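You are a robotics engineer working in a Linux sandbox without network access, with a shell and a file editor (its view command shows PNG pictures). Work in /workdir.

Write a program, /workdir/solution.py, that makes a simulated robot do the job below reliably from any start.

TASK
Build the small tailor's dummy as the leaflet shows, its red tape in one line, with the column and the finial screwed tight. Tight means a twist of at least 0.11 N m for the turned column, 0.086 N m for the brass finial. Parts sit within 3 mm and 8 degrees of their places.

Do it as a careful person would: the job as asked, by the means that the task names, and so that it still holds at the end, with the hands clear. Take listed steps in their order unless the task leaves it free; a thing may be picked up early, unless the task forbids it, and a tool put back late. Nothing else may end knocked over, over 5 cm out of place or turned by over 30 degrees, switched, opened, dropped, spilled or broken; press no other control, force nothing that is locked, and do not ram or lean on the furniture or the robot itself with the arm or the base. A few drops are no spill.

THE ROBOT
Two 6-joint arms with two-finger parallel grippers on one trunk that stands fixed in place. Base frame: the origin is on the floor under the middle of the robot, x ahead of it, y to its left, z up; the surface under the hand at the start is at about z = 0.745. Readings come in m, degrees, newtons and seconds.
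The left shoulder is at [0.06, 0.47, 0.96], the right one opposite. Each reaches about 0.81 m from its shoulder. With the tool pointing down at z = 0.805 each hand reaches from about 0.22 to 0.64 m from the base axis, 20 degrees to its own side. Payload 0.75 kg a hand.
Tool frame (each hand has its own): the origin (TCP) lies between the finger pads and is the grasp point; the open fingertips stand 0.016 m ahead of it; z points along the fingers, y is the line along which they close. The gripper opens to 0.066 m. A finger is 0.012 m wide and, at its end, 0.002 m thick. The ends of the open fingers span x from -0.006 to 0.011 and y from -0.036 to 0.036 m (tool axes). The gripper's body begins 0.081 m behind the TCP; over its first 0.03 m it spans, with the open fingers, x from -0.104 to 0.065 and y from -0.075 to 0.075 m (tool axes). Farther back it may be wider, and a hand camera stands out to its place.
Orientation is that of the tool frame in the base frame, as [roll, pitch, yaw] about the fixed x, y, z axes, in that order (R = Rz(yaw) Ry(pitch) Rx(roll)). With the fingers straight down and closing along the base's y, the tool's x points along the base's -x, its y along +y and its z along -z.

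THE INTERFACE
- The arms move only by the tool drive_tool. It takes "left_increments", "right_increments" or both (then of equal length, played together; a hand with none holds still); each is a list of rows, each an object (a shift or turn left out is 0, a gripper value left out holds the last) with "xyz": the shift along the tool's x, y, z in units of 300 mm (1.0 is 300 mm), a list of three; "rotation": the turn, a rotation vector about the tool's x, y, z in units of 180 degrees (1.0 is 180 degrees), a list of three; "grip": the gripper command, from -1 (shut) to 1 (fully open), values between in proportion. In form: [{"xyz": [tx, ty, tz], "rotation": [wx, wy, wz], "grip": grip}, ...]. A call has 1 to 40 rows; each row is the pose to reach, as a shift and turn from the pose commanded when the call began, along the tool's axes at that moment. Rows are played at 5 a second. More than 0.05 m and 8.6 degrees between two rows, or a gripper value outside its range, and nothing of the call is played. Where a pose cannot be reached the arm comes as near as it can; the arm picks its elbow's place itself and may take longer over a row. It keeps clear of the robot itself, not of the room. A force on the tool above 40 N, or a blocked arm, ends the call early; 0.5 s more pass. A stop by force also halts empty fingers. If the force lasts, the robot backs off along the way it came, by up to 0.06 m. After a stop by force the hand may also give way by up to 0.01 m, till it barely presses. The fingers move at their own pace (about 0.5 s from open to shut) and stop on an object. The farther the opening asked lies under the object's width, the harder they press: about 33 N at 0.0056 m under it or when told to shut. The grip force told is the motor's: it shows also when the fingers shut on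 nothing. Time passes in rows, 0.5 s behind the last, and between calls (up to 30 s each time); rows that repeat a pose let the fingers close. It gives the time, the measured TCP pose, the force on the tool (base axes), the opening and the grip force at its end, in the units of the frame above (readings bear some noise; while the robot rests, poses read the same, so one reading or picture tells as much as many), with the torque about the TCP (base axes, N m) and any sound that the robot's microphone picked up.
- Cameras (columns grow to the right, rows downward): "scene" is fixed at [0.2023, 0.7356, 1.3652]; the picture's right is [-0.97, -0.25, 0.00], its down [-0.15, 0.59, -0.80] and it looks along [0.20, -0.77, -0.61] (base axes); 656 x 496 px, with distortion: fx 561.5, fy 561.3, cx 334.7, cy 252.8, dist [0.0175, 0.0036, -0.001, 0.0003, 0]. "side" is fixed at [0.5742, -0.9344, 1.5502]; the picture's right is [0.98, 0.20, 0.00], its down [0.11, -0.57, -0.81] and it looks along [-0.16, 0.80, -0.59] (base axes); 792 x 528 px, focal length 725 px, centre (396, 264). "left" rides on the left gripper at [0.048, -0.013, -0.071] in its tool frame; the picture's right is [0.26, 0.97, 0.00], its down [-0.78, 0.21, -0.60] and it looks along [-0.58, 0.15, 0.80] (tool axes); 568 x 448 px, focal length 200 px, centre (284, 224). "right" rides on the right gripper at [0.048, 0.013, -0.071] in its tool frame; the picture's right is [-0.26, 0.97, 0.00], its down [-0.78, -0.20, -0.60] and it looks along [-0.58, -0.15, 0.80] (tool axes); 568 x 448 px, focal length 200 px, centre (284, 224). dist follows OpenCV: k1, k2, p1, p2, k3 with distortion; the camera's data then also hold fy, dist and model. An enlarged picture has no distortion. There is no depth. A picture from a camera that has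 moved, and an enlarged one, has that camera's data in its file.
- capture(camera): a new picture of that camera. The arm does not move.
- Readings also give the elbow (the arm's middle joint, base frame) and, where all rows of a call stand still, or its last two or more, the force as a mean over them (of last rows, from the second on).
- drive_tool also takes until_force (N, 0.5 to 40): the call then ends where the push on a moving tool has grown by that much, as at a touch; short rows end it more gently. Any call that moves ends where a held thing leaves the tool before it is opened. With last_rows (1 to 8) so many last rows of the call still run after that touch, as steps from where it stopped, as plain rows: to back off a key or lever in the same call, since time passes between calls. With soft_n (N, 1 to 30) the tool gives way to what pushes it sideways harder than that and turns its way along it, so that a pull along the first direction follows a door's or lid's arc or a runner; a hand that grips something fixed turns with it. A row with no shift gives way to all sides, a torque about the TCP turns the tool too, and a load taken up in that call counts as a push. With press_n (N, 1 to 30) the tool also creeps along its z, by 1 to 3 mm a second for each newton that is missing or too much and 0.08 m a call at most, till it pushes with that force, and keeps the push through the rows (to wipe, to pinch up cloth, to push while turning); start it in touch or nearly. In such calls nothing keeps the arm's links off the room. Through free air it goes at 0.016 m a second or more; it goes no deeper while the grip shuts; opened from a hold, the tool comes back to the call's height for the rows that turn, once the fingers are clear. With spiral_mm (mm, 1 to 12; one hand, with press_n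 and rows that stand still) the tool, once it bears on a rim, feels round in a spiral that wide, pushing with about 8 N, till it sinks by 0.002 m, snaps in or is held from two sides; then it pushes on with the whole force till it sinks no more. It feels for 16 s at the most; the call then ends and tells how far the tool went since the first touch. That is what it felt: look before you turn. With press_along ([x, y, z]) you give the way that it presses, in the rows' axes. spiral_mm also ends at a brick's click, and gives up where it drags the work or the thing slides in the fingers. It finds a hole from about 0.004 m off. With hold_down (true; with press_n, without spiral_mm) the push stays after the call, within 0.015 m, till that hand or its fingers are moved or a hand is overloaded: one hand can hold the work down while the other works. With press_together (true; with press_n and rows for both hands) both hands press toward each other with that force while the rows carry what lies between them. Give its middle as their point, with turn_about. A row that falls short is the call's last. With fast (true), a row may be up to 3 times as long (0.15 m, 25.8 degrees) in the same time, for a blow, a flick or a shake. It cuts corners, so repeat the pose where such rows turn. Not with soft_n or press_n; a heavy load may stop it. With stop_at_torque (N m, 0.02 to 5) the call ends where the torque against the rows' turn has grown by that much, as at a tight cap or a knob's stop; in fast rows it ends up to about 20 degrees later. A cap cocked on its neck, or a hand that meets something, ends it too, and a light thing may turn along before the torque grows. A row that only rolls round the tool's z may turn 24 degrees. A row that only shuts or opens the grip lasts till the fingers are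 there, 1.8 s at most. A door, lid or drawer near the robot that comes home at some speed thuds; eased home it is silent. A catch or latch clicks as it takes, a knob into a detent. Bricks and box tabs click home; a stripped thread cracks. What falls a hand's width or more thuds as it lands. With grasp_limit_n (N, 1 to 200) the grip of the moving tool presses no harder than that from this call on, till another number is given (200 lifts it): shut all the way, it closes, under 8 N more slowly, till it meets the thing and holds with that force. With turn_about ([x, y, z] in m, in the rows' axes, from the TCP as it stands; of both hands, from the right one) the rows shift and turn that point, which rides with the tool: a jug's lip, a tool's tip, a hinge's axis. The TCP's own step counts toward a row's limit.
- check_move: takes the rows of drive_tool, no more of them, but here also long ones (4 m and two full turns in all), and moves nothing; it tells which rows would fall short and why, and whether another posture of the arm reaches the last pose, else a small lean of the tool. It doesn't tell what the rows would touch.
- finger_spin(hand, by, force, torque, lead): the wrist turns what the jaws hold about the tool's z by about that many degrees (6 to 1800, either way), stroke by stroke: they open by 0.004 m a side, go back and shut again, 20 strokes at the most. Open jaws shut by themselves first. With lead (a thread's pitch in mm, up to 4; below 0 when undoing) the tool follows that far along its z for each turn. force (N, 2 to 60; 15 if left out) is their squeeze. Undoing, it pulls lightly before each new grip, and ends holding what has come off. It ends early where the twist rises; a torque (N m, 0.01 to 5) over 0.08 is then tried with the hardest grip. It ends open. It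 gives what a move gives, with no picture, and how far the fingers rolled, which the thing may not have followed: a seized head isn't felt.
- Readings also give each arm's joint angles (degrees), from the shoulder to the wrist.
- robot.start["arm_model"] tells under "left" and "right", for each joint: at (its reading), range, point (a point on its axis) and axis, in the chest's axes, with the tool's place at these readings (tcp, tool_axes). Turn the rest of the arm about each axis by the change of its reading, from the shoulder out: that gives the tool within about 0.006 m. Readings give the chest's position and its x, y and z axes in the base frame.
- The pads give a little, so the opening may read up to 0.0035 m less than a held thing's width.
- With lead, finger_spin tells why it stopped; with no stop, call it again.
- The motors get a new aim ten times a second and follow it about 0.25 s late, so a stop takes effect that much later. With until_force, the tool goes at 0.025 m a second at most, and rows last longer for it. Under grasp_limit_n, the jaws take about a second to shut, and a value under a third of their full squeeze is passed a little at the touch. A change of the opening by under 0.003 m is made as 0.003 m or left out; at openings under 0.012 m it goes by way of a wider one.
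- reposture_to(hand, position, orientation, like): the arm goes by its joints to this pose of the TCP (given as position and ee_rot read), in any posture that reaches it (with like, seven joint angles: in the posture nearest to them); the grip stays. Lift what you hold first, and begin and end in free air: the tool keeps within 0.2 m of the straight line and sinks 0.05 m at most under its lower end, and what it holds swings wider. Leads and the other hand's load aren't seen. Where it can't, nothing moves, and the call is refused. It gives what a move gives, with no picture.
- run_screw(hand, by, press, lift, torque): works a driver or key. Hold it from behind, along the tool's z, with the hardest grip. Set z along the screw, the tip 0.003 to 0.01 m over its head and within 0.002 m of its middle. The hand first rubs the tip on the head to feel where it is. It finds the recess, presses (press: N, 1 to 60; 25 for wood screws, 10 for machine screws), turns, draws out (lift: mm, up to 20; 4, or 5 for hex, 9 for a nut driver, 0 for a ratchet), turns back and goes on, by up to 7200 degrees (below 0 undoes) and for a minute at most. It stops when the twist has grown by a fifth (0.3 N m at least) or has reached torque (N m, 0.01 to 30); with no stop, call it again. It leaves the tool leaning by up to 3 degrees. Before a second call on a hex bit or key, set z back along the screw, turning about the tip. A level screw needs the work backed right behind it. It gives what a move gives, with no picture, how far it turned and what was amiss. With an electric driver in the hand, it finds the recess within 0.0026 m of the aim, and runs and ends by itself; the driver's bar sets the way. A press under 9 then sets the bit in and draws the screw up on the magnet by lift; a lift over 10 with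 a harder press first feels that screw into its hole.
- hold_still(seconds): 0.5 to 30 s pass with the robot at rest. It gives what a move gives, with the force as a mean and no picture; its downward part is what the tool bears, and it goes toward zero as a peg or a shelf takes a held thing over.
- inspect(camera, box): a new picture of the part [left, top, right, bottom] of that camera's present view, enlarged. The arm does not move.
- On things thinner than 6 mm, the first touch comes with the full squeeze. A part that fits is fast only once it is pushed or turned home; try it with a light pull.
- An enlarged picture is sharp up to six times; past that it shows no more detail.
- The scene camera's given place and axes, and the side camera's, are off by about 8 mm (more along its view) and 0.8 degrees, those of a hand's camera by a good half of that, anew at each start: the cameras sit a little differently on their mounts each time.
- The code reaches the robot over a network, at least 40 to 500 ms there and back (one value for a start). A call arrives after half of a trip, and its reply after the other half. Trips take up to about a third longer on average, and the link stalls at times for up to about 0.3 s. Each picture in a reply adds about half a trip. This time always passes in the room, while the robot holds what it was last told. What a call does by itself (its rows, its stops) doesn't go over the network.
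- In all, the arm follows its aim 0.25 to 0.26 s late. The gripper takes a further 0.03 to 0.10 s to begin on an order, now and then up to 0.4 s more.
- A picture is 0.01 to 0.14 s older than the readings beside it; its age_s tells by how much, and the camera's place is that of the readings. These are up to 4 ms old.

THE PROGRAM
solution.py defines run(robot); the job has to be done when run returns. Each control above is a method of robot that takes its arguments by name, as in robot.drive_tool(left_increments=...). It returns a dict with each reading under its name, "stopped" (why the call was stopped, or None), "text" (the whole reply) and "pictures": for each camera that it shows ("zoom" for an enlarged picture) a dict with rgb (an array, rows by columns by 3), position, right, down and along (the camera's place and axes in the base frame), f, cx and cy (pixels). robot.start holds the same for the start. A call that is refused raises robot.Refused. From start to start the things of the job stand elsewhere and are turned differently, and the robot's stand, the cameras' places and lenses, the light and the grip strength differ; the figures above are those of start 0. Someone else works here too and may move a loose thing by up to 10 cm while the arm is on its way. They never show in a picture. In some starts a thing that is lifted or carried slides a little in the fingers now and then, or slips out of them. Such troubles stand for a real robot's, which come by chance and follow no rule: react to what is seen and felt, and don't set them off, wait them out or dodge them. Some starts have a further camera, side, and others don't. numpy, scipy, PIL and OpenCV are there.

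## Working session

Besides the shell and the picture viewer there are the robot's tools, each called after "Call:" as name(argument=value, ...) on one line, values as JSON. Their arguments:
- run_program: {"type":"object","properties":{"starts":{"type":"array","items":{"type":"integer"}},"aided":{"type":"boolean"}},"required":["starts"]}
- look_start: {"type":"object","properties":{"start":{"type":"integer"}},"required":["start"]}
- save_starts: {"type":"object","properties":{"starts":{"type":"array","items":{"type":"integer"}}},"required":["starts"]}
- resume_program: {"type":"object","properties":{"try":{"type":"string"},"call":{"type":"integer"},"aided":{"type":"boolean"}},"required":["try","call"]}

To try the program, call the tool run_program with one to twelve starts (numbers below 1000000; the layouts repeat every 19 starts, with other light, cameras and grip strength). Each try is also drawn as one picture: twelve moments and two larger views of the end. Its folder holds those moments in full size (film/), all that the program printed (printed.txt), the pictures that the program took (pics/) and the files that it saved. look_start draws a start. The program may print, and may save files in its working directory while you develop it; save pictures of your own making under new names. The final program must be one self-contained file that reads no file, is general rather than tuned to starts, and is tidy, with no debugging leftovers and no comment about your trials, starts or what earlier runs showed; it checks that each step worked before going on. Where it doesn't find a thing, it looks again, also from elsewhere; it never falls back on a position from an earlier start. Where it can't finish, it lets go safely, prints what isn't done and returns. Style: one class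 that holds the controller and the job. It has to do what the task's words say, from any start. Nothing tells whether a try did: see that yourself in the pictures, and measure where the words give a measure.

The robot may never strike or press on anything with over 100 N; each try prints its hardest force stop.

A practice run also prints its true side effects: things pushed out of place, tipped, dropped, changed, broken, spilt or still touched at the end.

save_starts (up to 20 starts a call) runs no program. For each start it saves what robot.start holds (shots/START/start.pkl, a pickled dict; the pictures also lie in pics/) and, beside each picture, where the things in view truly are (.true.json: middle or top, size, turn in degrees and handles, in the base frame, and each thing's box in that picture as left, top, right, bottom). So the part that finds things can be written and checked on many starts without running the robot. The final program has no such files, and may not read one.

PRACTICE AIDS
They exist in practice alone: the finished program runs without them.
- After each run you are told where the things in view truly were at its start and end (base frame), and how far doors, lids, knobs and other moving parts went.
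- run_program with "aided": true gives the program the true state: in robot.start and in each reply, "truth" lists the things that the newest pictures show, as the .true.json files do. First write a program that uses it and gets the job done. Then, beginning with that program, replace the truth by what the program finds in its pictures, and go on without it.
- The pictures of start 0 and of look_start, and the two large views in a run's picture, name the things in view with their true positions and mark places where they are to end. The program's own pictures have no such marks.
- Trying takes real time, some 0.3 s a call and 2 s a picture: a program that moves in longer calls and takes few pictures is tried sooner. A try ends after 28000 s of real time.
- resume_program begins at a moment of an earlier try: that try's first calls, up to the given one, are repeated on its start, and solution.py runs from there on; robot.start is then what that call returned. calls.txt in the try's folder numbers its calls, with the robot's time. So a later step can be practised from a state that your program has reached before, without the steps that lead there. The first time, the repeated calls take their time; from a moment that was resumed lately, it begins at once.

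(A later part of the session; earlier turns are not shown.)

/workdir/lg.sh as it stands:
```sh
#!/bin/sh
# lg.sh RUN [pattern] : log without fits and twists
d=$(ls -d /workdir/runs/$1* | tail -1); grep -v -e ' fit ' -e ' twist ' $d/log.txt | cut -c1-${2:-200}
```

```bash
cd /workdir; ./lg.sh 031_start8 170 | sed -n 18,50p; echo; ./lg.sh 031_start14 170 | grep -v -e misfit -e regrip | sed -n 19,120p
```

```text
[108 t135] survey neck(-0.7,0.6,-0,0.7,0)* leaflet (-3,-2,-0) cpu 41
[109 t135] take left 30 column(-0.9,1.2,-0.2,0.8,0) column [0.524, 0.152, 0.761] yaw -125.0 tilt 93
[124 t164] held gap 8.5 column(1,0.7,-1.3,-10.2,2.3) column [0.523, 0.152, 0.761] yaw -113.0 tilt 93
[127 t166] check_hold column(1.2,0.8,-1.5,-11.2,2.3) -> column(-0.2,0.4,-1,-10.9,1.3) moved (-0.3,-0.1,-0,-1.1,0.2,-0) gap 8.4
[127 t166] put column [0.47 0.18 0.74]
[129 t168] STOPPED stopped in row 5 (left hand): the held thing left the tool; the commanded pose is now the measured one
[129 t170] recover Trouble('the left arm was stopped: stopped in row 5 (left hand): the held thing left the tool; the commanded pose is now the measured one') move_joints
[129 t170] forget column(-45.3,70.2,93.9,96.4,-0.8) put_back
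[136 t178] found scene column(-0.8,0.6,-0.7,89.1,-0.4) lying
[136 t178] misfit column aside 354.7 above -5.1 lean 92.6 turn 0.0 column(-0.8,0.6,-0.7,89.1,-0.4) column [0.572, 0.082, 0.761] yaw 141.0 tilt 93 []
[140 t194] watch left True
[144 t194] ADD column
[144 t194] misfit column aside 354.7 above -5.0 lean 92.6 turn 0.0 column(-0.6,0.3,-0.7,89.1,-0.4) column [0.572, 0.082, 0.761] yaw 141.0 tilt 93 []
[148 t207] misfit column aside 354.7 above -5.0 lean 92.6 turn 0.0 column(-0.6,0.3,-0.7,89.1,-0.4) column [0.572, 0.082, 0.761] yaw 141.0 tilt 93 []
[149 t207] ADD column
[149 t207] misfit column aside 354.7 above -5.0 lean 92.6 turn 0.0 column(-0.6,0.3,-0.7,89.1,-0.4) column [0.572, 0.082, 0.761] yaw 141.0 tilt 93 []
[150 t207] misfit column aside 354.7 above -5.0 lean 92.6 turn 0.0 column(-0.6,0.3,-0.7,89.1,-0.4) column [0.572, 0.082, 0.761] yaw 141.0 tilt 93 []
[151 t207] ADD column
[151 t207] misfit column aside 354.7 above -5.0 lean 92.6 turn 0.0 column(-0.6,0.3,-0.7,89.1,-0.4) column [0.572, 0.082, 0.761] yaw 141.0 tilt 93 []
[152 t207] misfit column aside 354.7 above -5.0 lean 92.6 turn 0.0 column(-0.6,0.3,-0.7,89.1,-0.4) column [0.572, 0.082, 0.761] yaw 141.0 tilt 93 []
[153 t207] ADD column
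[153 t207] misfit column aside 354.7 above -5.0 lean 92.6 turn 0.0 column(-0.6,0.3,-0.7,89.1,-0.4) column [0.572, 0.082, 0.761] yaw 141.0 tilt 93 []
[153 t207] EXC RuntimeError('enough') build:107 < run:1885 < job:67 < launch:114
[153 t207] end cpu 53 hip -86 wai -83 che 19 sho -20 nec 88

[94 t80] take right 42 column(1.1,4.6,0.1,-0.2,0.3) column [0.285, 0.03, 0.761] yaw -90.0 tilt 93
[108 t99] held gap 25.5 column(-0,4.3,-0.1,-0.5,0.4) column [0.286, 0.03, 0.761] yaw -89.0 tilt 93
[112 t101] check_hold column(-0.5,3.5,-0.4,-5.1,0.4) -> column(0.2,3.8,-0.3,-4.6,0.3) moved (0.2,0.1,-1.3,-0.1,0.4,-0) gap 25.5
[112 t101] put column [0.25 0.02 0.74]
[118 t111] check_hold column(0.9,4.4,-1.3,0,-0.7) -> column(0.6,4.3,-0.2,0,-0.3) moved (-0.3,-0.3,0.2,-0.7,-0.2,0) gap 25.5
[119 t113] recover Trouble('the right arm was stopped: out of reach') move_joints:1087 < move:1099 < put:1560 < relay:1572
[120 t115] creep right 1 (0,0,-30) -> (-0.5,-0.9,-5.4) [0.7, 1.4, -3.3]
[120 t115] put column [0.29 0.07 0.76]
[126 t123] check_hold column(-0.7,5.4,0.7,1.5,-0.7) -> column(0.2,4.8,0.5,1.8,-0.2) moved (0.2,0,-0.1,0.4,0.3,0) gap 25.5
[128 t127] creep right 1 (0.4,0.1,6.5) -> (0.5,1.1,1.3) [-2.5, -1.3, 2.9]
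[133 t131] put done column(-6.2,4.4,-0.2,-84.8,0.1) column [0.294, 0.03, 0.761] yaw -7.0 tilt 93
[139 t141] take right -30 column(-6.2,4.4,-0.2,-84.8,0.1) column [0.294, 0.03, 0.761] yaw -7.0 tilt 93
[153 t158] held gap 8.5 column(-4.2,4.5,-0.3,-84.1,-0.2) column [0.292, 0.03, 0.761] yaw -8.0 tilt 93
[157 t160] check_hold column(-5.2,4.1,-0.4,-83.6,0) -> column(-6.1,3.5,0.6,-84.2,-0.1) moved (0.7,0.1,-0,-0.1,-0.6,0) gap 8.5
[157 t160] put column [0.25 0.02 0.74]
[163 t169] check_hold column(-6.6,3.3,-0.7,0,-0.7) -> column(-5.6,3.1,-0.1,0,-0.4) moved (-0.1,-0.4,0.4,-0.5,0.1,0) gap 8.5
[165 t173] recover Trouble('the right arm was stopped: out of reach') creep:1106 < put:1561 < relay:1572
[166 t175] creep right 1 (0,0,-30) -> (-1.6,1.5,-3.7) [0.6, 1.2, -1.4]
[166 t175] put column [0.29 0.07 0.76]
[172 t183] check_hold column(-4.8,3.4,0.8,-85,0.4) -> column(-6,3.5,0.7,-85.2,0.3) moved (0.2,-0.9,-0,-0.1,-0.1,0) gap 8.5
[174 t187] creep right 1 (-0.5,1,6.7) -> (0.3,0.7,0.8) [-0.9, -0.2, 1.9]
[179 t191] put done column(-5.9,3.9,-0.1,-85.2,-0.5) column [0.294, 0.031, 0.761] yaw -7.0 tilt 93
[183 t198] take right -30 column(-5.9,3.9,-0.1,-85.2,-0.5) column [0.294, 0.031, 0.761] yaw -7.0 tilt 93
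[199 t217] held gap 8.5 column(-4.8,4,-0.1,-84.3,-0.3) column [0.293, 0.031, 0.761] yaw -8.0 tilt 93
[203 t219] check_hold column(-5.6,3.9,0.3,-85.2,0.1) -> column(-6.3,3.9,0.6,-85.7,0.1) moved (0.8,0,0.2,0.1,-0.4,0) gap 8.5
[203 t219] put column [0.25 0.02 0.74]
[209 t228] check_hold column(-6.6,2.8,-0.2,0,-0.6) -> column(-6,3.2,-0.2,0,-0.3) moved (-0.1,-0.3,0.3,-0.5,0,-0) gap 8.5
[211 t233] creep right 1 (-0.8,-1,7.6) -> (0.9,-0.1,4.9) [-0.5, -1.6, 0.3]
[216 t236] put done column(-6.4,3.1,-0,0,0.1) column [0.257, 0.017, 0.785] yaw -115.0 tilt 0
[217 t236] take left 0 disc(-6.8,2.9,-0.3,0,0) disc [0.393, 0.07, 0.75] yaw 158.0 tilt 0
[235 t266] held gap 28.7 disc(-6.7,3,-1.3,0,0.1) disc [0.393, 0.07, 0.751] yaw 158.0 tilt 0
[240 t268] check_hold disc(-6.9,3.6,-1.4,0,0) -> disc(-6.7,3.4,-0.7,0,1.6) moved (0.2,0.3,1.3,0.6,1.5,-0) gap 28.7
[240 t268] put disc [0.27 0.22 0.74]
[246 t272] check_hold disc(-6.6,3.6,-0.1,0,-1.6) -> disc(-6.9,3.7,0.1,0,-1.7) moved (-0.1,0,0.2,-0,0.1,-0) gap 28.7
[248 t277] creep left 1 (1,-0.7,6.7) -> (0.7,-0.3,1.8) [-0.9, 1.2, 6.9]
[253 t280] put done disc(-6.7,3.2,-0.2,0,0) disc [0.277, 0.216, 0.75] yaw 153.0 tilt 0
[254 t280] take right -30 foot(-6.4,4,-0.1,0,0) foot [0.476, -0.073, 0.76] yaw 65.0 tilt 0
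[270 t300] held gap 7.2 foot(-6,4.4,0.1,0,0) foot [0.476, -0.073, 0.76] yaw 65.0 tilt 0
[272 t311] creep right 1 (134.2,-195.6,-1) -> (35.5,-21.2,-3.2) [-0.4, -14.5, 3.0]
[273 t313] creep right 1 (0,0,0) -> (-0.1,0.1,0.4) [-1.0, -3.3, -1.9]
[278 t316] slid foot(-6.6,4.1,-0.1,0,0.1) foot [0.377, 0.1, 0.76] yaw 64.0 tilt 0
[279 t316] take left 0 foot(-6.6,4.1,-0.1,0,0.1) foot [0.377, 0.1, 0.76] yaw 64.0 tilt 0
[298 t342] held gap 7.2 foot(-6.5,3.9,-0,0,0.1) foot [0.377, 0.1, 0.76] yaw 64.0 tilt 0
[299 t345] creep left 1 (37.5,-19.7,-1) -> (10.2,3.5,-1.4) [7.5, -5.5, -0.1]
[300 t347] creep left 1 (0,0,0) -> (-0.1,0.1,-0.1) [0.7, 0.8, 0.5]
[305 t350] slid foot(-6.8,3.6,-0.1,0,0) foot [0.35, 0.123, 0.76] yaw 66.0 tilt 0
[307 t350] ADD column
[307 t350] take left 0 column(-6.3,3.3,-0,0,0.1) column [0.257, 0.017, 0.785] yaw -115.0 tilt 0
[322 t368] held gap 27.9 column(-6.4,3.5,-1,0,0.1) column [0.257, 0.017, 0.786] yaw -115.0 tilt 0
[326 t370] check_hold column(-6.8,3.5,-0.2,0,-0.7) -> column(-5.6,4,-0.7,0,0.2) moved (-0.6,-0.2,0.4,-0,0,0) gap 27.9
[328 t371] STOPPED stopped in row 5 (left hand): the held thing left the tool; the commanded pose is now the measured one
[328 t373] recover Trouble('the left arm was stopped: stopped in row 5 (left hand): the held thing left the tool; the commanded pose is now the measured one') move_joints
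[328 t373] forget column(45.4,81.5,87.2,-4.3,-92.2) put_back
[356 t399] watch left True
[371 t417] watch right True
[386 t434] watch left True
[403 t434] found side column(-6.2,4,-0,95.8,-0.5) lying
[403 t434] take left 30 column(-6.2,4,-0,95.8,-0.5) column [0.224, -0.057, 0.761] yaw 143.0 tilt 93
[416 t460] held gap 25.5 column(-6.1,5.3,0.2,96.6,-0.6) column [0.224, -0.058, 0.761] yaw 142.0 tilt 93
[422 t462] check_hold column(-5.9,5,1.2,96.4,-0.4) -> column(-5.5,4.4,0.1,96.4,0) moved (0.9,0.5,0.8,0.5,-0,-0) gap 25.5
[422 t462] put column [0.27 0.05 0.76]
[426 t466] check_hold column(-6.3,3.8,0.7,95,0.3) -> column(-5.7,4.2,0.2,95.4,0.2) moved (-0.4,0,0.1,-0.1,0.3,-0) gap 25.5
[428 t469] creep left 1 (0.7,0.8,5.7) -> (0.2,-0.9,1.4) [-0.2, 1.1, 2.4]
[432 t473] put done column(-7.1,4.4,0,95.7,-0.5) column [0.258, 0.015, 0.761] yaw 143.0 tilt 93
[433 t473] take right 0 column(-7.1,4.4,0,95.7,-0.5) column [0.258, 0.015, 0.761] yaw 143.0 tilt 93
[454 t506] held gap 25.4 column(-5.6,3.5,-0.3,94.5,0.1) column [0.257, 0.015, 0.761] yaw 144.0 tilt 93
[458 t507] check_hold column(-5.8,4,-0.2,94.5,0.9) -> column(-6.5,4.1,-0.5,94.4,-0.1) moved (0.2,-0.3,0.2,-0,-0.1,-0) gap 25.4
[458 t507] put column [0.25 0.04 0.76]
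[463 t512] check_hold column(-4.7,4.1,-0.7,93.8,0.7) -> column(-6.4,4.1,0.1,93.9,0.7) moved (-0.2,0,0,0.3,0.1,-0) gap 25.4
[465 t516] creep right 1 (0.3,-0.1,8.9) -> (0,-0.4,0.7) [-0.4, -3.3, 1.2]
[470 t519] put done column(-6.8,4.4,-0.4,94.8,-0.4) column [0.256, -0.005, 0.761] yaw 179.0 tilt 93
[471 t519] take right -30 column(-6.8,4.4,-0.4,94.8,-0.4) column [0.256, -0.005, 0.761] yaw 179.0 tilt 93
[483 t532] held gap 8.5 column(-6.6,3.7,-0.1,93.8,-0.5) column [0.256, -0.004, 0.761] yaw 180.0 tilt 93
[487 t534] check_hold column(-6.9,4,0.7,94.1,-0.7) -> column(-6.3,4.1,-0.3,94.7,-0.3) moved (0.9,-0.4,-0.1,0.3,0.8,0) gap 8.5
[487 t534] put column [0.25 0.04 0.74]
[489 t536] STOPPED stopped in row 27 (right hand): the held thing left the tool; the commanded pose is now the measured one
[489 t542] recover Trouble('the right arm was stopped: stopped in row 27 (right hand): the held thing left the tool; the commanded pose is now the measured one') move_joi
[489 t542] forget column(7.7,0.9,30.4,0,12.5) put_back
[498 t554] found scene column(-6.6,4.1,-0,0,0) 
[499 t554] ADD column
[499 t554] take left 0 column(-6.6,4.1,-0,0,0) column [0.28, 0.039, 0.785] yaw 24.0 tilt 0
[512 t573] held gap 28.1 column(-6.6,4.2,-1,0,0) column [0.28, 0.039, 0.786] yaw 24.0 tilt 0
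[516 t575] check_hold column(-6.7,3.3,-0.4,0,0.2) -> column(-6.4,4.2,-0.4,0,0.4) moved (0.2,-0,0.1,-0.5,-0,0) gap 28.1
[522 t591] watch right True
[530 t591] check_hold column(-7.1,3.4,-0.2,0,0.1) -> column(-7.4,3.6,-0.3,0,0.5) moved (-0.2,0,-0,-0.1,0.4,0) gap 28.1
[535 t595] check_hold column(-7.2,3.5,-0.9,0,0.1) -> column(-7.2,4.4,-0.8,0,0.5) moved (-0.1,0.1,0.3,0.3,0.3,-0) gap 28.1
[540 t602] creep left 1 (-0,-0,7.9) -> (0.1,-0.2,3.1) [-1.5, 3.2, 11.2]
[702 t800] added column(-7,3.3,-0.8,0,0.2) column [0.35, 0.124, 0.808] yaw 167.0 tilt 0
[703 t800] ADD collar
[703 t800] take left 0 collar(-7.3,3.8,0,0,0.1) collar [0.548, 0.392, 0.75] yaw -133.0 tilt 0
[720 t828] held gap 42.1 collar(-6.6,3.6,0,0,0.3) collar [0.548, 0.392, 0.75] yaw -132.0 tilt 0
[723 t830] check_hold collar(-6.3,3.6,-0,0,0.7) -> collar(-7.5,3.8,0.2,0,2.1) moved (-0.3,0.2,-0.1,-0.8,1.3,0) gap 42.1
[725 t831] STOPPED stopped in row 3 (left hand): the held thing left the tool; the commanded pose is now the measured one
[725 t832] recover Trouble('the left arm was stopped: stopped in row 3 (left hand): the held thing left the tool; the commanded pose is now the measured one') move_joints
[725 t832] EXC RuntimeError('enough') build:107 < run:1885 < job:67 < launch:114
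[725 t832] end cpu 81 hip -92 wai 2 che -4 sho -52 nec -51
```

```bash
cd /workdir; ./lg.sh 031_start16 170 | grep -B9 -A6 STOPPED; echo; ./lg.sh 031_start15 170 | awk '/ADD finial/{f=1} f' | uniq | head -40
```

```text
[161 t162] put column [0.45 0.16 0.74]
[167 t171] check_hold column(-0.3,3.3,-1,0,-0.7) -> column(0.4,3.3,-2.3,0,0.2) moved (-0.2,-1.7,-0.1,-1,0.4,-0) gap 8.4
[169 t175] creep left 1 (0.7,0.9,8.2) -> (-0.3,0.7,-0) [-1.8, 1.4, 2.9]
[173 t178] put done column(0,2.4,-0,0,0) column [0.449, 0.158, 0.785] yaw 110.0 tilt 0
[174 t178] take left -54 chest(0.3,2.4,0.5,0,0) chest [0.376, -0.154, 0.768] yaw -95.0 tilt 0
[187 t196] held gap 12.0 chest(0.3,2.5,-0.4,0.1,0.1) chest [0.376, -0.154, 0.769] yaw -95.0 tilt 0
[191 t198] check_hold chest(-0.2,2.7,0.5,0.4,-0.1) -> chest(-0.3,2.6,0.4,0.5,0.1) moved (0.9,0.1,0.6,-0.1,0.1,0.3) gap 12.0
[191 t198] put chest [0.49 0.28 0.74]
[200 t206] check_hold chest(-1.9,2.6,6.6,0.4,-3.9) -> chest(-0.4,2.6,0.5,0.3,0.2) moved (3.5,0.3,-6.5,0.2,-4,0.1) gap 11.8
[201 t206] STOPPED stopped in row 4 (left hand): the held thing left the tool; the commanded pose is now the measured one
[201 t209] recover Trouble('the left arm was stopped: stopped in row 4 (left hand): the held thing left the tool; the commanded pose is now the measured one') move_joints
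[201 t209] forget chest(-2,-1.8,6.5,0.7,0.2) put_back
[220 t216] found side chest(-0.6,2.7,0.5,0,0) 
[220 t216] misfit column aside 124.6 above -22.3 lean 0.0 turn 0.0 column(-0,2.4,-0,0,0) column [0.449, 0.158, 0.785] yaw 110.0 tilt 0 []
[221 t216] ADD column
[221 t216] misfit column aside 124.6 above -22.3 lean 0.0 turn 0.0 column(-0,2.4,-0,0,0) column [0.449, 0.158, 0.785] yaw 110.0 tilt 0 []
--
[823 t885] creep left 1 (0.6,-0.2,15.2) -> (0.9,-0.9,2.5) [0.6, -0.5, 6.7]
[823 t885] misfit disc aside 1.3 above -0.5 lean 0.1 turn 0.0 disc(-0.1,2.3,-0.6,0,0.1) disc [0.349, 0.23, 1.024] yaw 51.0 tilt 0 [[0.6, -0.5, 6.7]]
[833 t889] misfit disc aside 0.7 above -0.1 lean 0.3 turn 0.0 disc(-0.3,2.1,-0.3,0,0.3) disc [0.349, 0.231, 1.024] yaw 51.0 tilt 0 []
[833 t889] added disc(-0.9,2.3,-0.2,0,0.2) disc [0.349, 0.231, 1.024] yaw 51.0 tilt 0
[834 t889] ADD finial
[834 t889] misfit finial aside 355.8 above -283.5 lean 0.0 turn 0.0 finial(-0.6,2.4,0.5,0,0) finial [0.372, 0.586, 0.759] yaw -141.0 tilt 0 []
[834 t889] take left 0 finial(-0.6,2.4,0.5,0,0) finial [0.372, 0.586, 0.759] yaw -141.0 tilt 0
[853 t914] held gap 22.9 finial(-0.8,2.3,-0.4,0,0) finial [0.372, 0.586, 0.76] yaw -141.0 tilt 0
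[857 t915] check_hold finial(-0.1,2.1,-0.1,0,0.3) -> finial(0,2,-0.1,0,0.9) moved (0.3,-0.2,-0.1,-0.7,-0.6,0) gap 22.9
[859 t916] STOPPED stopped in row 15 (left hand): the held thing left the tool; the commanded pose is now the measured one
[859 t916] SOUND heard: thud
[859 t920] recover Trouble('the left arm was stopped: stopped in row 15 (left hand): the held thing left the tool; the commanded pose is now the measured one') move_joint
[859 t920] forget finial(100.4,-233,289.5,-71.4,-107.3) put_back
[879 t924] ADD finial
[882 t933] watch left True
[892 t946] watch right True

[796 t952] ADD finial
[796 t952] misfit finial aside 177.8 above -283.5 lean 0.0 turn 0.0 finial(0.6,-0.2,0.6,0,0) finial [0.39, 0.08, 0.759] yaw -161.0 tilt 0 []
[796 t952] take left 0 finial(0.6,-0.2,0.6,0,0) finial [0.39, 0.08, 0.759] yaw -161.0 tilt 0
[811 t978] held gap 22.7 finial(-0.5,-1.3,-0.4,0,-0.9) finial [0.391, 0.081, 0.76] yaw -161.0 tilt 1
[814 t980] check_hold finial(-0.4,-1.6,0.3,0,-0.8) -> finial(-0.1,-0.5,0.9,0,-0.2) moved (0.1,0.9,1.6,0.3,0.7,-0) gap 22.7
[822 t1000] watch right True
[834 t1000] check_hold finial(1.5,-0.5,1.2,0,-0.8) -> finial(1.2,-0.1,0.2,0,-0.4) moved (0.3,-0.2,-0.7,-0.4,-0.2,0) gap 22.7
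[839 t1006] check_hold finial(1.1,-0.4,-0,0,-0.8) -> finial(1.4,-0.4,0.5,0,-0.8) moved (0,0,0,0,-0,0) gap 22.7
[843 t1013] creep left 1 (-0.5,0.1,5.9) -> (0.7,-0.8,3.7) [0.1, -0.3, 9.6]
[843 t1013] misfit finial aside 1.3 above 6.0 lean 0.5 turn 0.0 finial(0.3,0.2,0,0,0.5) finial [0.317, 0.24, 1.049] yaw -27.0 tilt 0 [[0.1, -0.3, 9.6]]
[849 t1021] misfit finial aside 0.7 above 5.1 lean 0.8 turn 0.0 finial(1.1,0.1,0.1,0,0.8) finial [0.316, 0.241, 1.048] yaw 61.0 tilt 0 [[-0.6, 0.5, 7.4]]
[884 t1072] regrip finial(1.1,0.3,-1.5,0,0.4) finial [0.317, 0.24, 1.052] yaw 61.0 tilt 0 shoulder [0.316, 0.241, 0.984] yaw -111.0 tilt 0
[884 t1072] misfit finial aside 0.2 above 7.2 lean 0.4 turn 0.0 finial(1.1,0.3,-1.5,0,0.4) finial [0.317, 0.24, 1.052] yaw 61.0 tilt 0 []
[911 t1110] forget finial(1.9,0.3,-7.3,0,-1.6) regrip
[911 t1110] recover Trouble('the finial has come off its thread') regrip:1748 < screw:1797 < add:1831
[930 t1132] found scene finial(1.8,0.6,0.1,0,0.1) 
[931 t1132] ADD finial
[931 t1132] misfit finial aside 1.1 above 3.9 lean 0.1 turn 0.0 finial(1.8,0.6,0.1,0,0.1) finial [0.317, 0.24, 1.047] yaw 124.0 tilt 0 []
[931 t1132] take left 0 finial(1.8,0.6,0.1,0,0.1) finial [0.317, 0.24, 1.047] yaw 124.0 tilt 0
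[943 t1150] held gap 23.5 finial(1.4,0.1,0.5,0,0.2) finial [0.317, 0.24, 1.047] yaw 124.0 tilt 0
[943 t1150] misfit finial aside 0.7 above 4.3 lean 0.2 turn 0.0 finial(1.4,0.1,0.5,0,0.2) finial [0.317, 0.24, 1.047] yaw 124.0 tilt 0 [[2.1, -1.2, 0.0]]
[976 t1193] regrip finial(0.8,-0.2,-0.2,0,0.5) finial [0.318, 0.24, 1.049] yaw 124.0 tilt 0 shoulder [0.316, 0.241, 0.982] yaw -111.0 tilt 0
[976 t1193] misfit finial aside 0.1 above 5.5 lean 0.5 turn 0.0 finial(0.8,-0.2,-0.2,0,0.5) finial [0.318, 0.24, 1.049] yaw 124.0 tilt 0 []
[1008 t1237] regrip finial(1.2,-0.3,-0,0,-0.5) finial [0.318, 0.24, 1.049] yaw -163.0 tilt 1 shoulder [0.316, 0.241, 0.983] yaw -111.0 tilt 1
[1008 t1237] misfit finial aside 0.3 above 5.6 lean 0.5 turn 0.0 finial(1.2,-0.3,-0,0,-0.5) finial [0.318, 0.24, 1.049] yaw -163.0 tilt 1 []
[1042 t1284] regrip finial(0.4,0.7,-0.2,0,-0.5) finial [0.318, 0.239, 1.049] yaw -90.0 tilt 1 shoulder [0.316, 0.241, 0.984] yaw -111.0 tilt 1
[1042 t1284] misfit finial aside 0.3 above 5.3 lean 0.5 turn 0.0 finial(0.4,0.7,-0.2,0,-0.5) finial [0.318, 0.239, 1.049] yaw -90.0 tilt 1 []
[1072 t1326] regrip finial(1.2,-0.2,0.6,0,-0.5) finial [0.317, 0.24, 1.048] yaw -18.0 tilt 1 shoulder [0.316, 0.241, 0.984] yaw -111.0 tilt 1
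[1072 t1326] misfit finial aside 0.4 above 5.1 lean 0.5 turn 0.0 finial(1.2,-0.2,0.6,0,-0.5) finial [0.317, 0.24, 1.048] yaw -18.0 tilt 1 []
[1103 t1368] regrip finial(0.9,-0.3,-0.3,0,0.5) finial [0.318, 0.241, 1.048] yaw 56.0 tilt 0 shoulder [0.316, 0.241, 0.984] yaw -111.0 tilt 0
[1103 t1368] misfit finial aside 0.8 above 4.2 lean 0.5 turn 0.0 finial(0.9,-0.3,-0.3,0,0.5) finial [0.318, 0.241, 1.048] yaw 56.0 tilt 0 []
[1145 t1405] misfit finial aside 0.1 above 0.6 lean 0.3 turn 0.0 finial(0.4,-0.3,-0.2,0,0.3) finial [0.318, 0.241, 1.044] yaw 141.0 tilt 0 []
[1145 t1405] added finial(0.5,-0.5,-0.8,0,0.4) finial [0.318, 0.241, 1.044] yaw 141.0 tilt 0
[1152 t1429] end cpu 104 hip -111 wai -111 che -111 sho -111 nec -112
```

```bash
cd /workdir; ls; wc -l src/*.py dev/main.py; cat build.sh; cat src/a_*.py
```

```text
build.sh
dev
last.sh
lg.sh
mont.py
pics
runs
shots
solution.py
src
start0
v
   218 src/a_geometry.py
   487 src/b_vision.py
   307 src/c_filter.py
   106 src/d_motion.py
   113 src/e_travel.py
   114 src/e_tsearch.py
   158 src/f_plan.py
   116 src/g_handle.py
   278 src/h_build.py
  1897 dev/main.py
  3794 total
#!/bin/sh
cd /workdir; cat src/[a-z]_*.py > dev/main.py; python3 -c "import sys; sys.path.insert(0,'dev'); import main"
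"""Builds the small tailor's dummy from the parts that lie on the table.

Outlines of the parts, fitted to camera pictures, feed one Kalman filter that
holds the poses of the parts and the errors of the cameras and arms. One hand
builds; the other fetches far parts, watches the joints and steadies the work.
Lengths are in metres and angles in radians unless a comment says otherwise.
"""
import contextlib
import itertools
import math
from types import SimpleNamespace

import cv2
import numpy as np
from scipy.spatial import cKDTree
from scipy.spatial.transform import Rotation

MM, DEG = 1e-3, math.pi / 180
TABLE_Z = 0.745


# ---------------------------------------------------------------- rigid motions

def rot_x(angle):
    c, s = math.cos(angle), math.sin(angle)
    return np.array([[1, 0, 0], [0, c, -s], [0, s, c]])


def rot_y(angle):
    c, s = math.cos(angle), math.sin(angle)
    return np.array([[c, 0, s], [0, 1, 0], [-s, 0, c]])


def rot_z(angle):
    c, s = math.cos(angle), math.sin(angle)
    return np.array([[c, -s, 0], [s, c, 0], [0, 0, 1]])


def frame(rotation=None, position=(0, 0, 0)):
    pose = np.eye(4)
    if rotation is not None:
        pose[:3, :3] = rotation
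    pose[:3, 3] = position
    return pose


def shift(x=0.0, y=0.0, z=0.0):
    return frame(position=(x, y, z))


def inverse(pose):
    return frame(pose[:3, :3].T, -pose[:3, :3].T @ pose[:3, 3])


def from_vector(vector):
    """The pose for a shift and a rotation vector."""
    return frame(cv2.Rodrigues(np.array(vector[3:], float))[0], vector[:3])


def to_vector(pose):
    return np.concatenate([pose[:3, 3], Rotation.from_matrix(pose[:3, :3]).as_rotvec()])


def between(start, end):
    """Shift and rotation vector from one pose to another, in the axes of the first."""
    return to_vector(inverse(start) @ end)


def apply(pose, points):
    return np.asarray(points) @ pose[:3, :3].T + pose[:3, 3]


def unit(vectors):
    return vectors / (np.linalg.norm(vectors, axis=-1, keepdims=True) + 1e-12)


def wrap(angle):
    return (angle + math.pi) % (2 * math.pi) - math.pi


def heading(vector):
    return math.atan2(vector[1], vector[0])


def lean(pose):
    """The angle between a pose's z axis and the vertical."""
    return math.acos(np.clip(pose[2, 2], -1, 1))


def spread(shifts, turns):
    """Six standard deviations from shifts in mm and turns in degrees."""
    return np.concatenate([np.broadcast_to(shifts, 3) * MM, np.broadcast_to(turns, 3) * DEG])


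# ------------------------------------------------------------------------- arms

SIDE = {'left': 1, 'right': -1}
OTHER = {'left': 'right', 'right': 'left'}
SHOULDER = {hand: np.array([0.06, 0.47 * side, 0.96]) for hand, side in SIDE.items()}
UPPER_ARM, FOREARM, WRIST_TO_TCP = np.array([0.06, 0, 0.3]), 0.3, 0.1997
FLANGE = np.array([[0.0, 0, 1], [0, 1, 0], [-1, 0, 0]])
DOWN = np.diag([-1.0, 1, -1])
JOINT_RANGE = np.array([[-170, -95, 24, -120, -98, -168], [170, 66, 160, 120, 120, 168]]) * DEG
DECK_EDGE = np.array([0.172, 0.833])
ARM_BALLS = 8
WRIST_BEND = 12 * DEG
FULL_GAP, TIP = 0.066, 0.016


def arm_chain(hand, joints):
    """The tool pose, and a point on and the direction of every joint's axis."""
    side, shoulder = SIDE[hand], SHOULDER[hand]
    waist = rot_z(-side * joints[0])
    upper = waist @ rot_y(joints[1])
    fore = upper @ rot_y(joints[2] - math.pi / 2)
    rolled = fore @ rot_x(-side * joints[3])
    bent = rolled @ rot_y(joints[4])
    elbow = shoulder + upper @ UPPER_ARM
    wrist = elbow + fore[:, 0] * FOREARM
    tool = frame(bent @ rot_x(-side * joints[5]) @ FLANGE, wrist + bent[:, 0] * WRIST_TO_TCP)
    points = [shoulder, shoulder, elbow, wrist, wrist, wrist]
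    axes = [-side * waist[:, 2], waist[:, 1], waist[:, 1],
            -side * fore[:, 0], rolled[:, 1], -side * bent[:, 0]]
    return tool, points, axes


def forward(hand, joints):
    return arm_chain(hand, joints)[0]


def solve_arm(hand, tool):
    """The joints for a tool pose; an arm that is too short points toward it."""
    side, axes = SIDE[hand], tool[:3, :3] @ FLANGE.T
    wrist = tool[:3, 3] - axes[:, 0] * WRIST_TO_TCP - SHOULDER[hand]
    upper, crank = np.linalg.norm(UPPER_ARM), math.atan2(UPPER_ARM[0], UPPER_ARM[2])
    cosine = (wrist @ wrist - upper ** 2 - FOREARM ** 2) / (2 * upper * FOREARM)
    bend = math.acos(np.clip(cosine, -1, 1))
    pitch = (math.atan2(math.hypot(*wrist[:2]), wrist[2]) - crank
             - math.atan2(FOREARM * math.sin(bend), upper + FOREARM * math.cos(bend)))
    rest = (rot_z(heading(wrist)) @ rot_y(pitch + bend + crank - math.pi / 2)).T @ axes
    sign = 1 if rest[2, 0] <= 0 else -1
    return np.array([-side * heading(wrist), pitch, bend + crank,
                     -side * math.atan2(sign * rest[1, 0], -sign * rest[2, 0]),
                     sign * math.acos(np.clip(rest[0, 0], -1, 1)),
                     -side * math.atan2(sign * rest[0, 1], sign * rest[0, 2])])


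def in_range(joints):
    """Whether a posture keeps off the joints' stops and off the straight wrist."""
    return bool(np.all((joints > JOINT_RANGE[0]) & (joints < JOINT_RANGE[1]))
                and abs(joints[4]) > WRIST_BEND)


def gravity_torques(hand, joints):
    tool, points, axes = arm_chain(hand, joints)
    shoulder, elbow, wrist = points[1:4]
    links = [(0.8, (shoulder + elbow) / 2, 2), (0.75, (elbow + wrist) / 2, 4),
             (0.9, (wrist + tool[:3, 3]) / 2, 6)]
    torques = np.zeros(6)
    for mass, centre, carriers in links:
        for j in range(carriers):
            arm = centre - points[j]
            torques[j] += 9.81 * mass * (axes[j][1] * arm[0] - axes[j][0] * arm[1])
    return torques


def joint_lag(hand, joints, direction):
    """How far sag and friction keep joints from their command when they last moved so."""
    load = gravity_torques(hand, joints)
    sag = np.array([0, 0.15, 0.15, 0.5, 0.5, 0]) * load
    friction = np.array([0.3, 0.15, 0.3, 0.2, 0.2, 0.3]) + 0.075 * abs(load)
    return (sag - direction * friction) * DEG


def hand_spheres(gap):
    """Centres and radii of balls that cover the gripper, in the tool frame."""
    half = gap / MM / 2
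    finger = [(2, 3, 11, 7), (2, 5, 0, 11), (1, 9, -15, 14), (0, 14, -35, 19), (0, 20, -60, 24)]
    balls = [(x, side * (half + y), z, r) for x, y, z, r in finger for side in (-1, 1)]
    balls += [(x, y, -108, 32) for x, y in ((-76, 0), (-40, 0), (36, 0), (0, -46), (0, 46))]
    balls += [(48, 0, -80, 28), (0, 0, -150, 52), (0, 0, -200, 48)]
    balls = np.array(balls) * MM
    return balls[:, :3], balls[:, 3]


def arm_spheres(hand, joints, gap):
    """The tool pose, and balls that cover the gripper and then the arm, in the base frame."""
    tool, points, _ = arm_chain(hand, joints)
    centres, radii = hand_spheres(gap)
    links = np.vstack([np.linspace(points[1], points[2], 5)[2:],
                       np.linspace(points[2], points[3], 7)[1:-1]])
    return tool, np.vstack([apply(tool, centres), links]), np.append(radii, [0.045] * ARM_BALLS)


def behind_balls(points, eye, centres, radii):
    """Which points some balls hide from an eye."""
    rays, offsets = points - eye, centres - eye
    nearest = unit(rays) @ offsets.T
    along = np.clip(nearest, 0, np.linalg.norm(rays, axis=1, keepdims=True))
    beyond = np.sum(offsets ** 2, 1) - radii ** 2
    return np.any((beyond + along * (along - 2 * nearest) < 0) & (beyond > 0), 1)


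def behind_deck(points, eye):
    """Which points the robot's deck hides from an eye above it."""
    rays, depth = eye - points, DECK_EDGE[1] - points[:, 2]
    crossing = points[:, 0] + rays[:, 0] * depth / np.maximum(rays[:, 2], 1e-3)
    return (depth > 0) & (rays[:, 2] > depth) & (crossing < DECK_EDGE[0])


def robot_distance(hand, points):
    """How far points are from the robot's deck and from the base of an arm."""
    deck = np.linalg.norm(np.maximum(points[:, [0, 2]] - DECK_EDGE, 0), axis=1)
    offsets = points - SHOULDER[hand]
    base = np.hypot(np.linalg.norm(offsets[:, :2], axis=1), np.maximum(offsets[:, 2], 0))
    return np.minimum(deck, base - 0.1)
```

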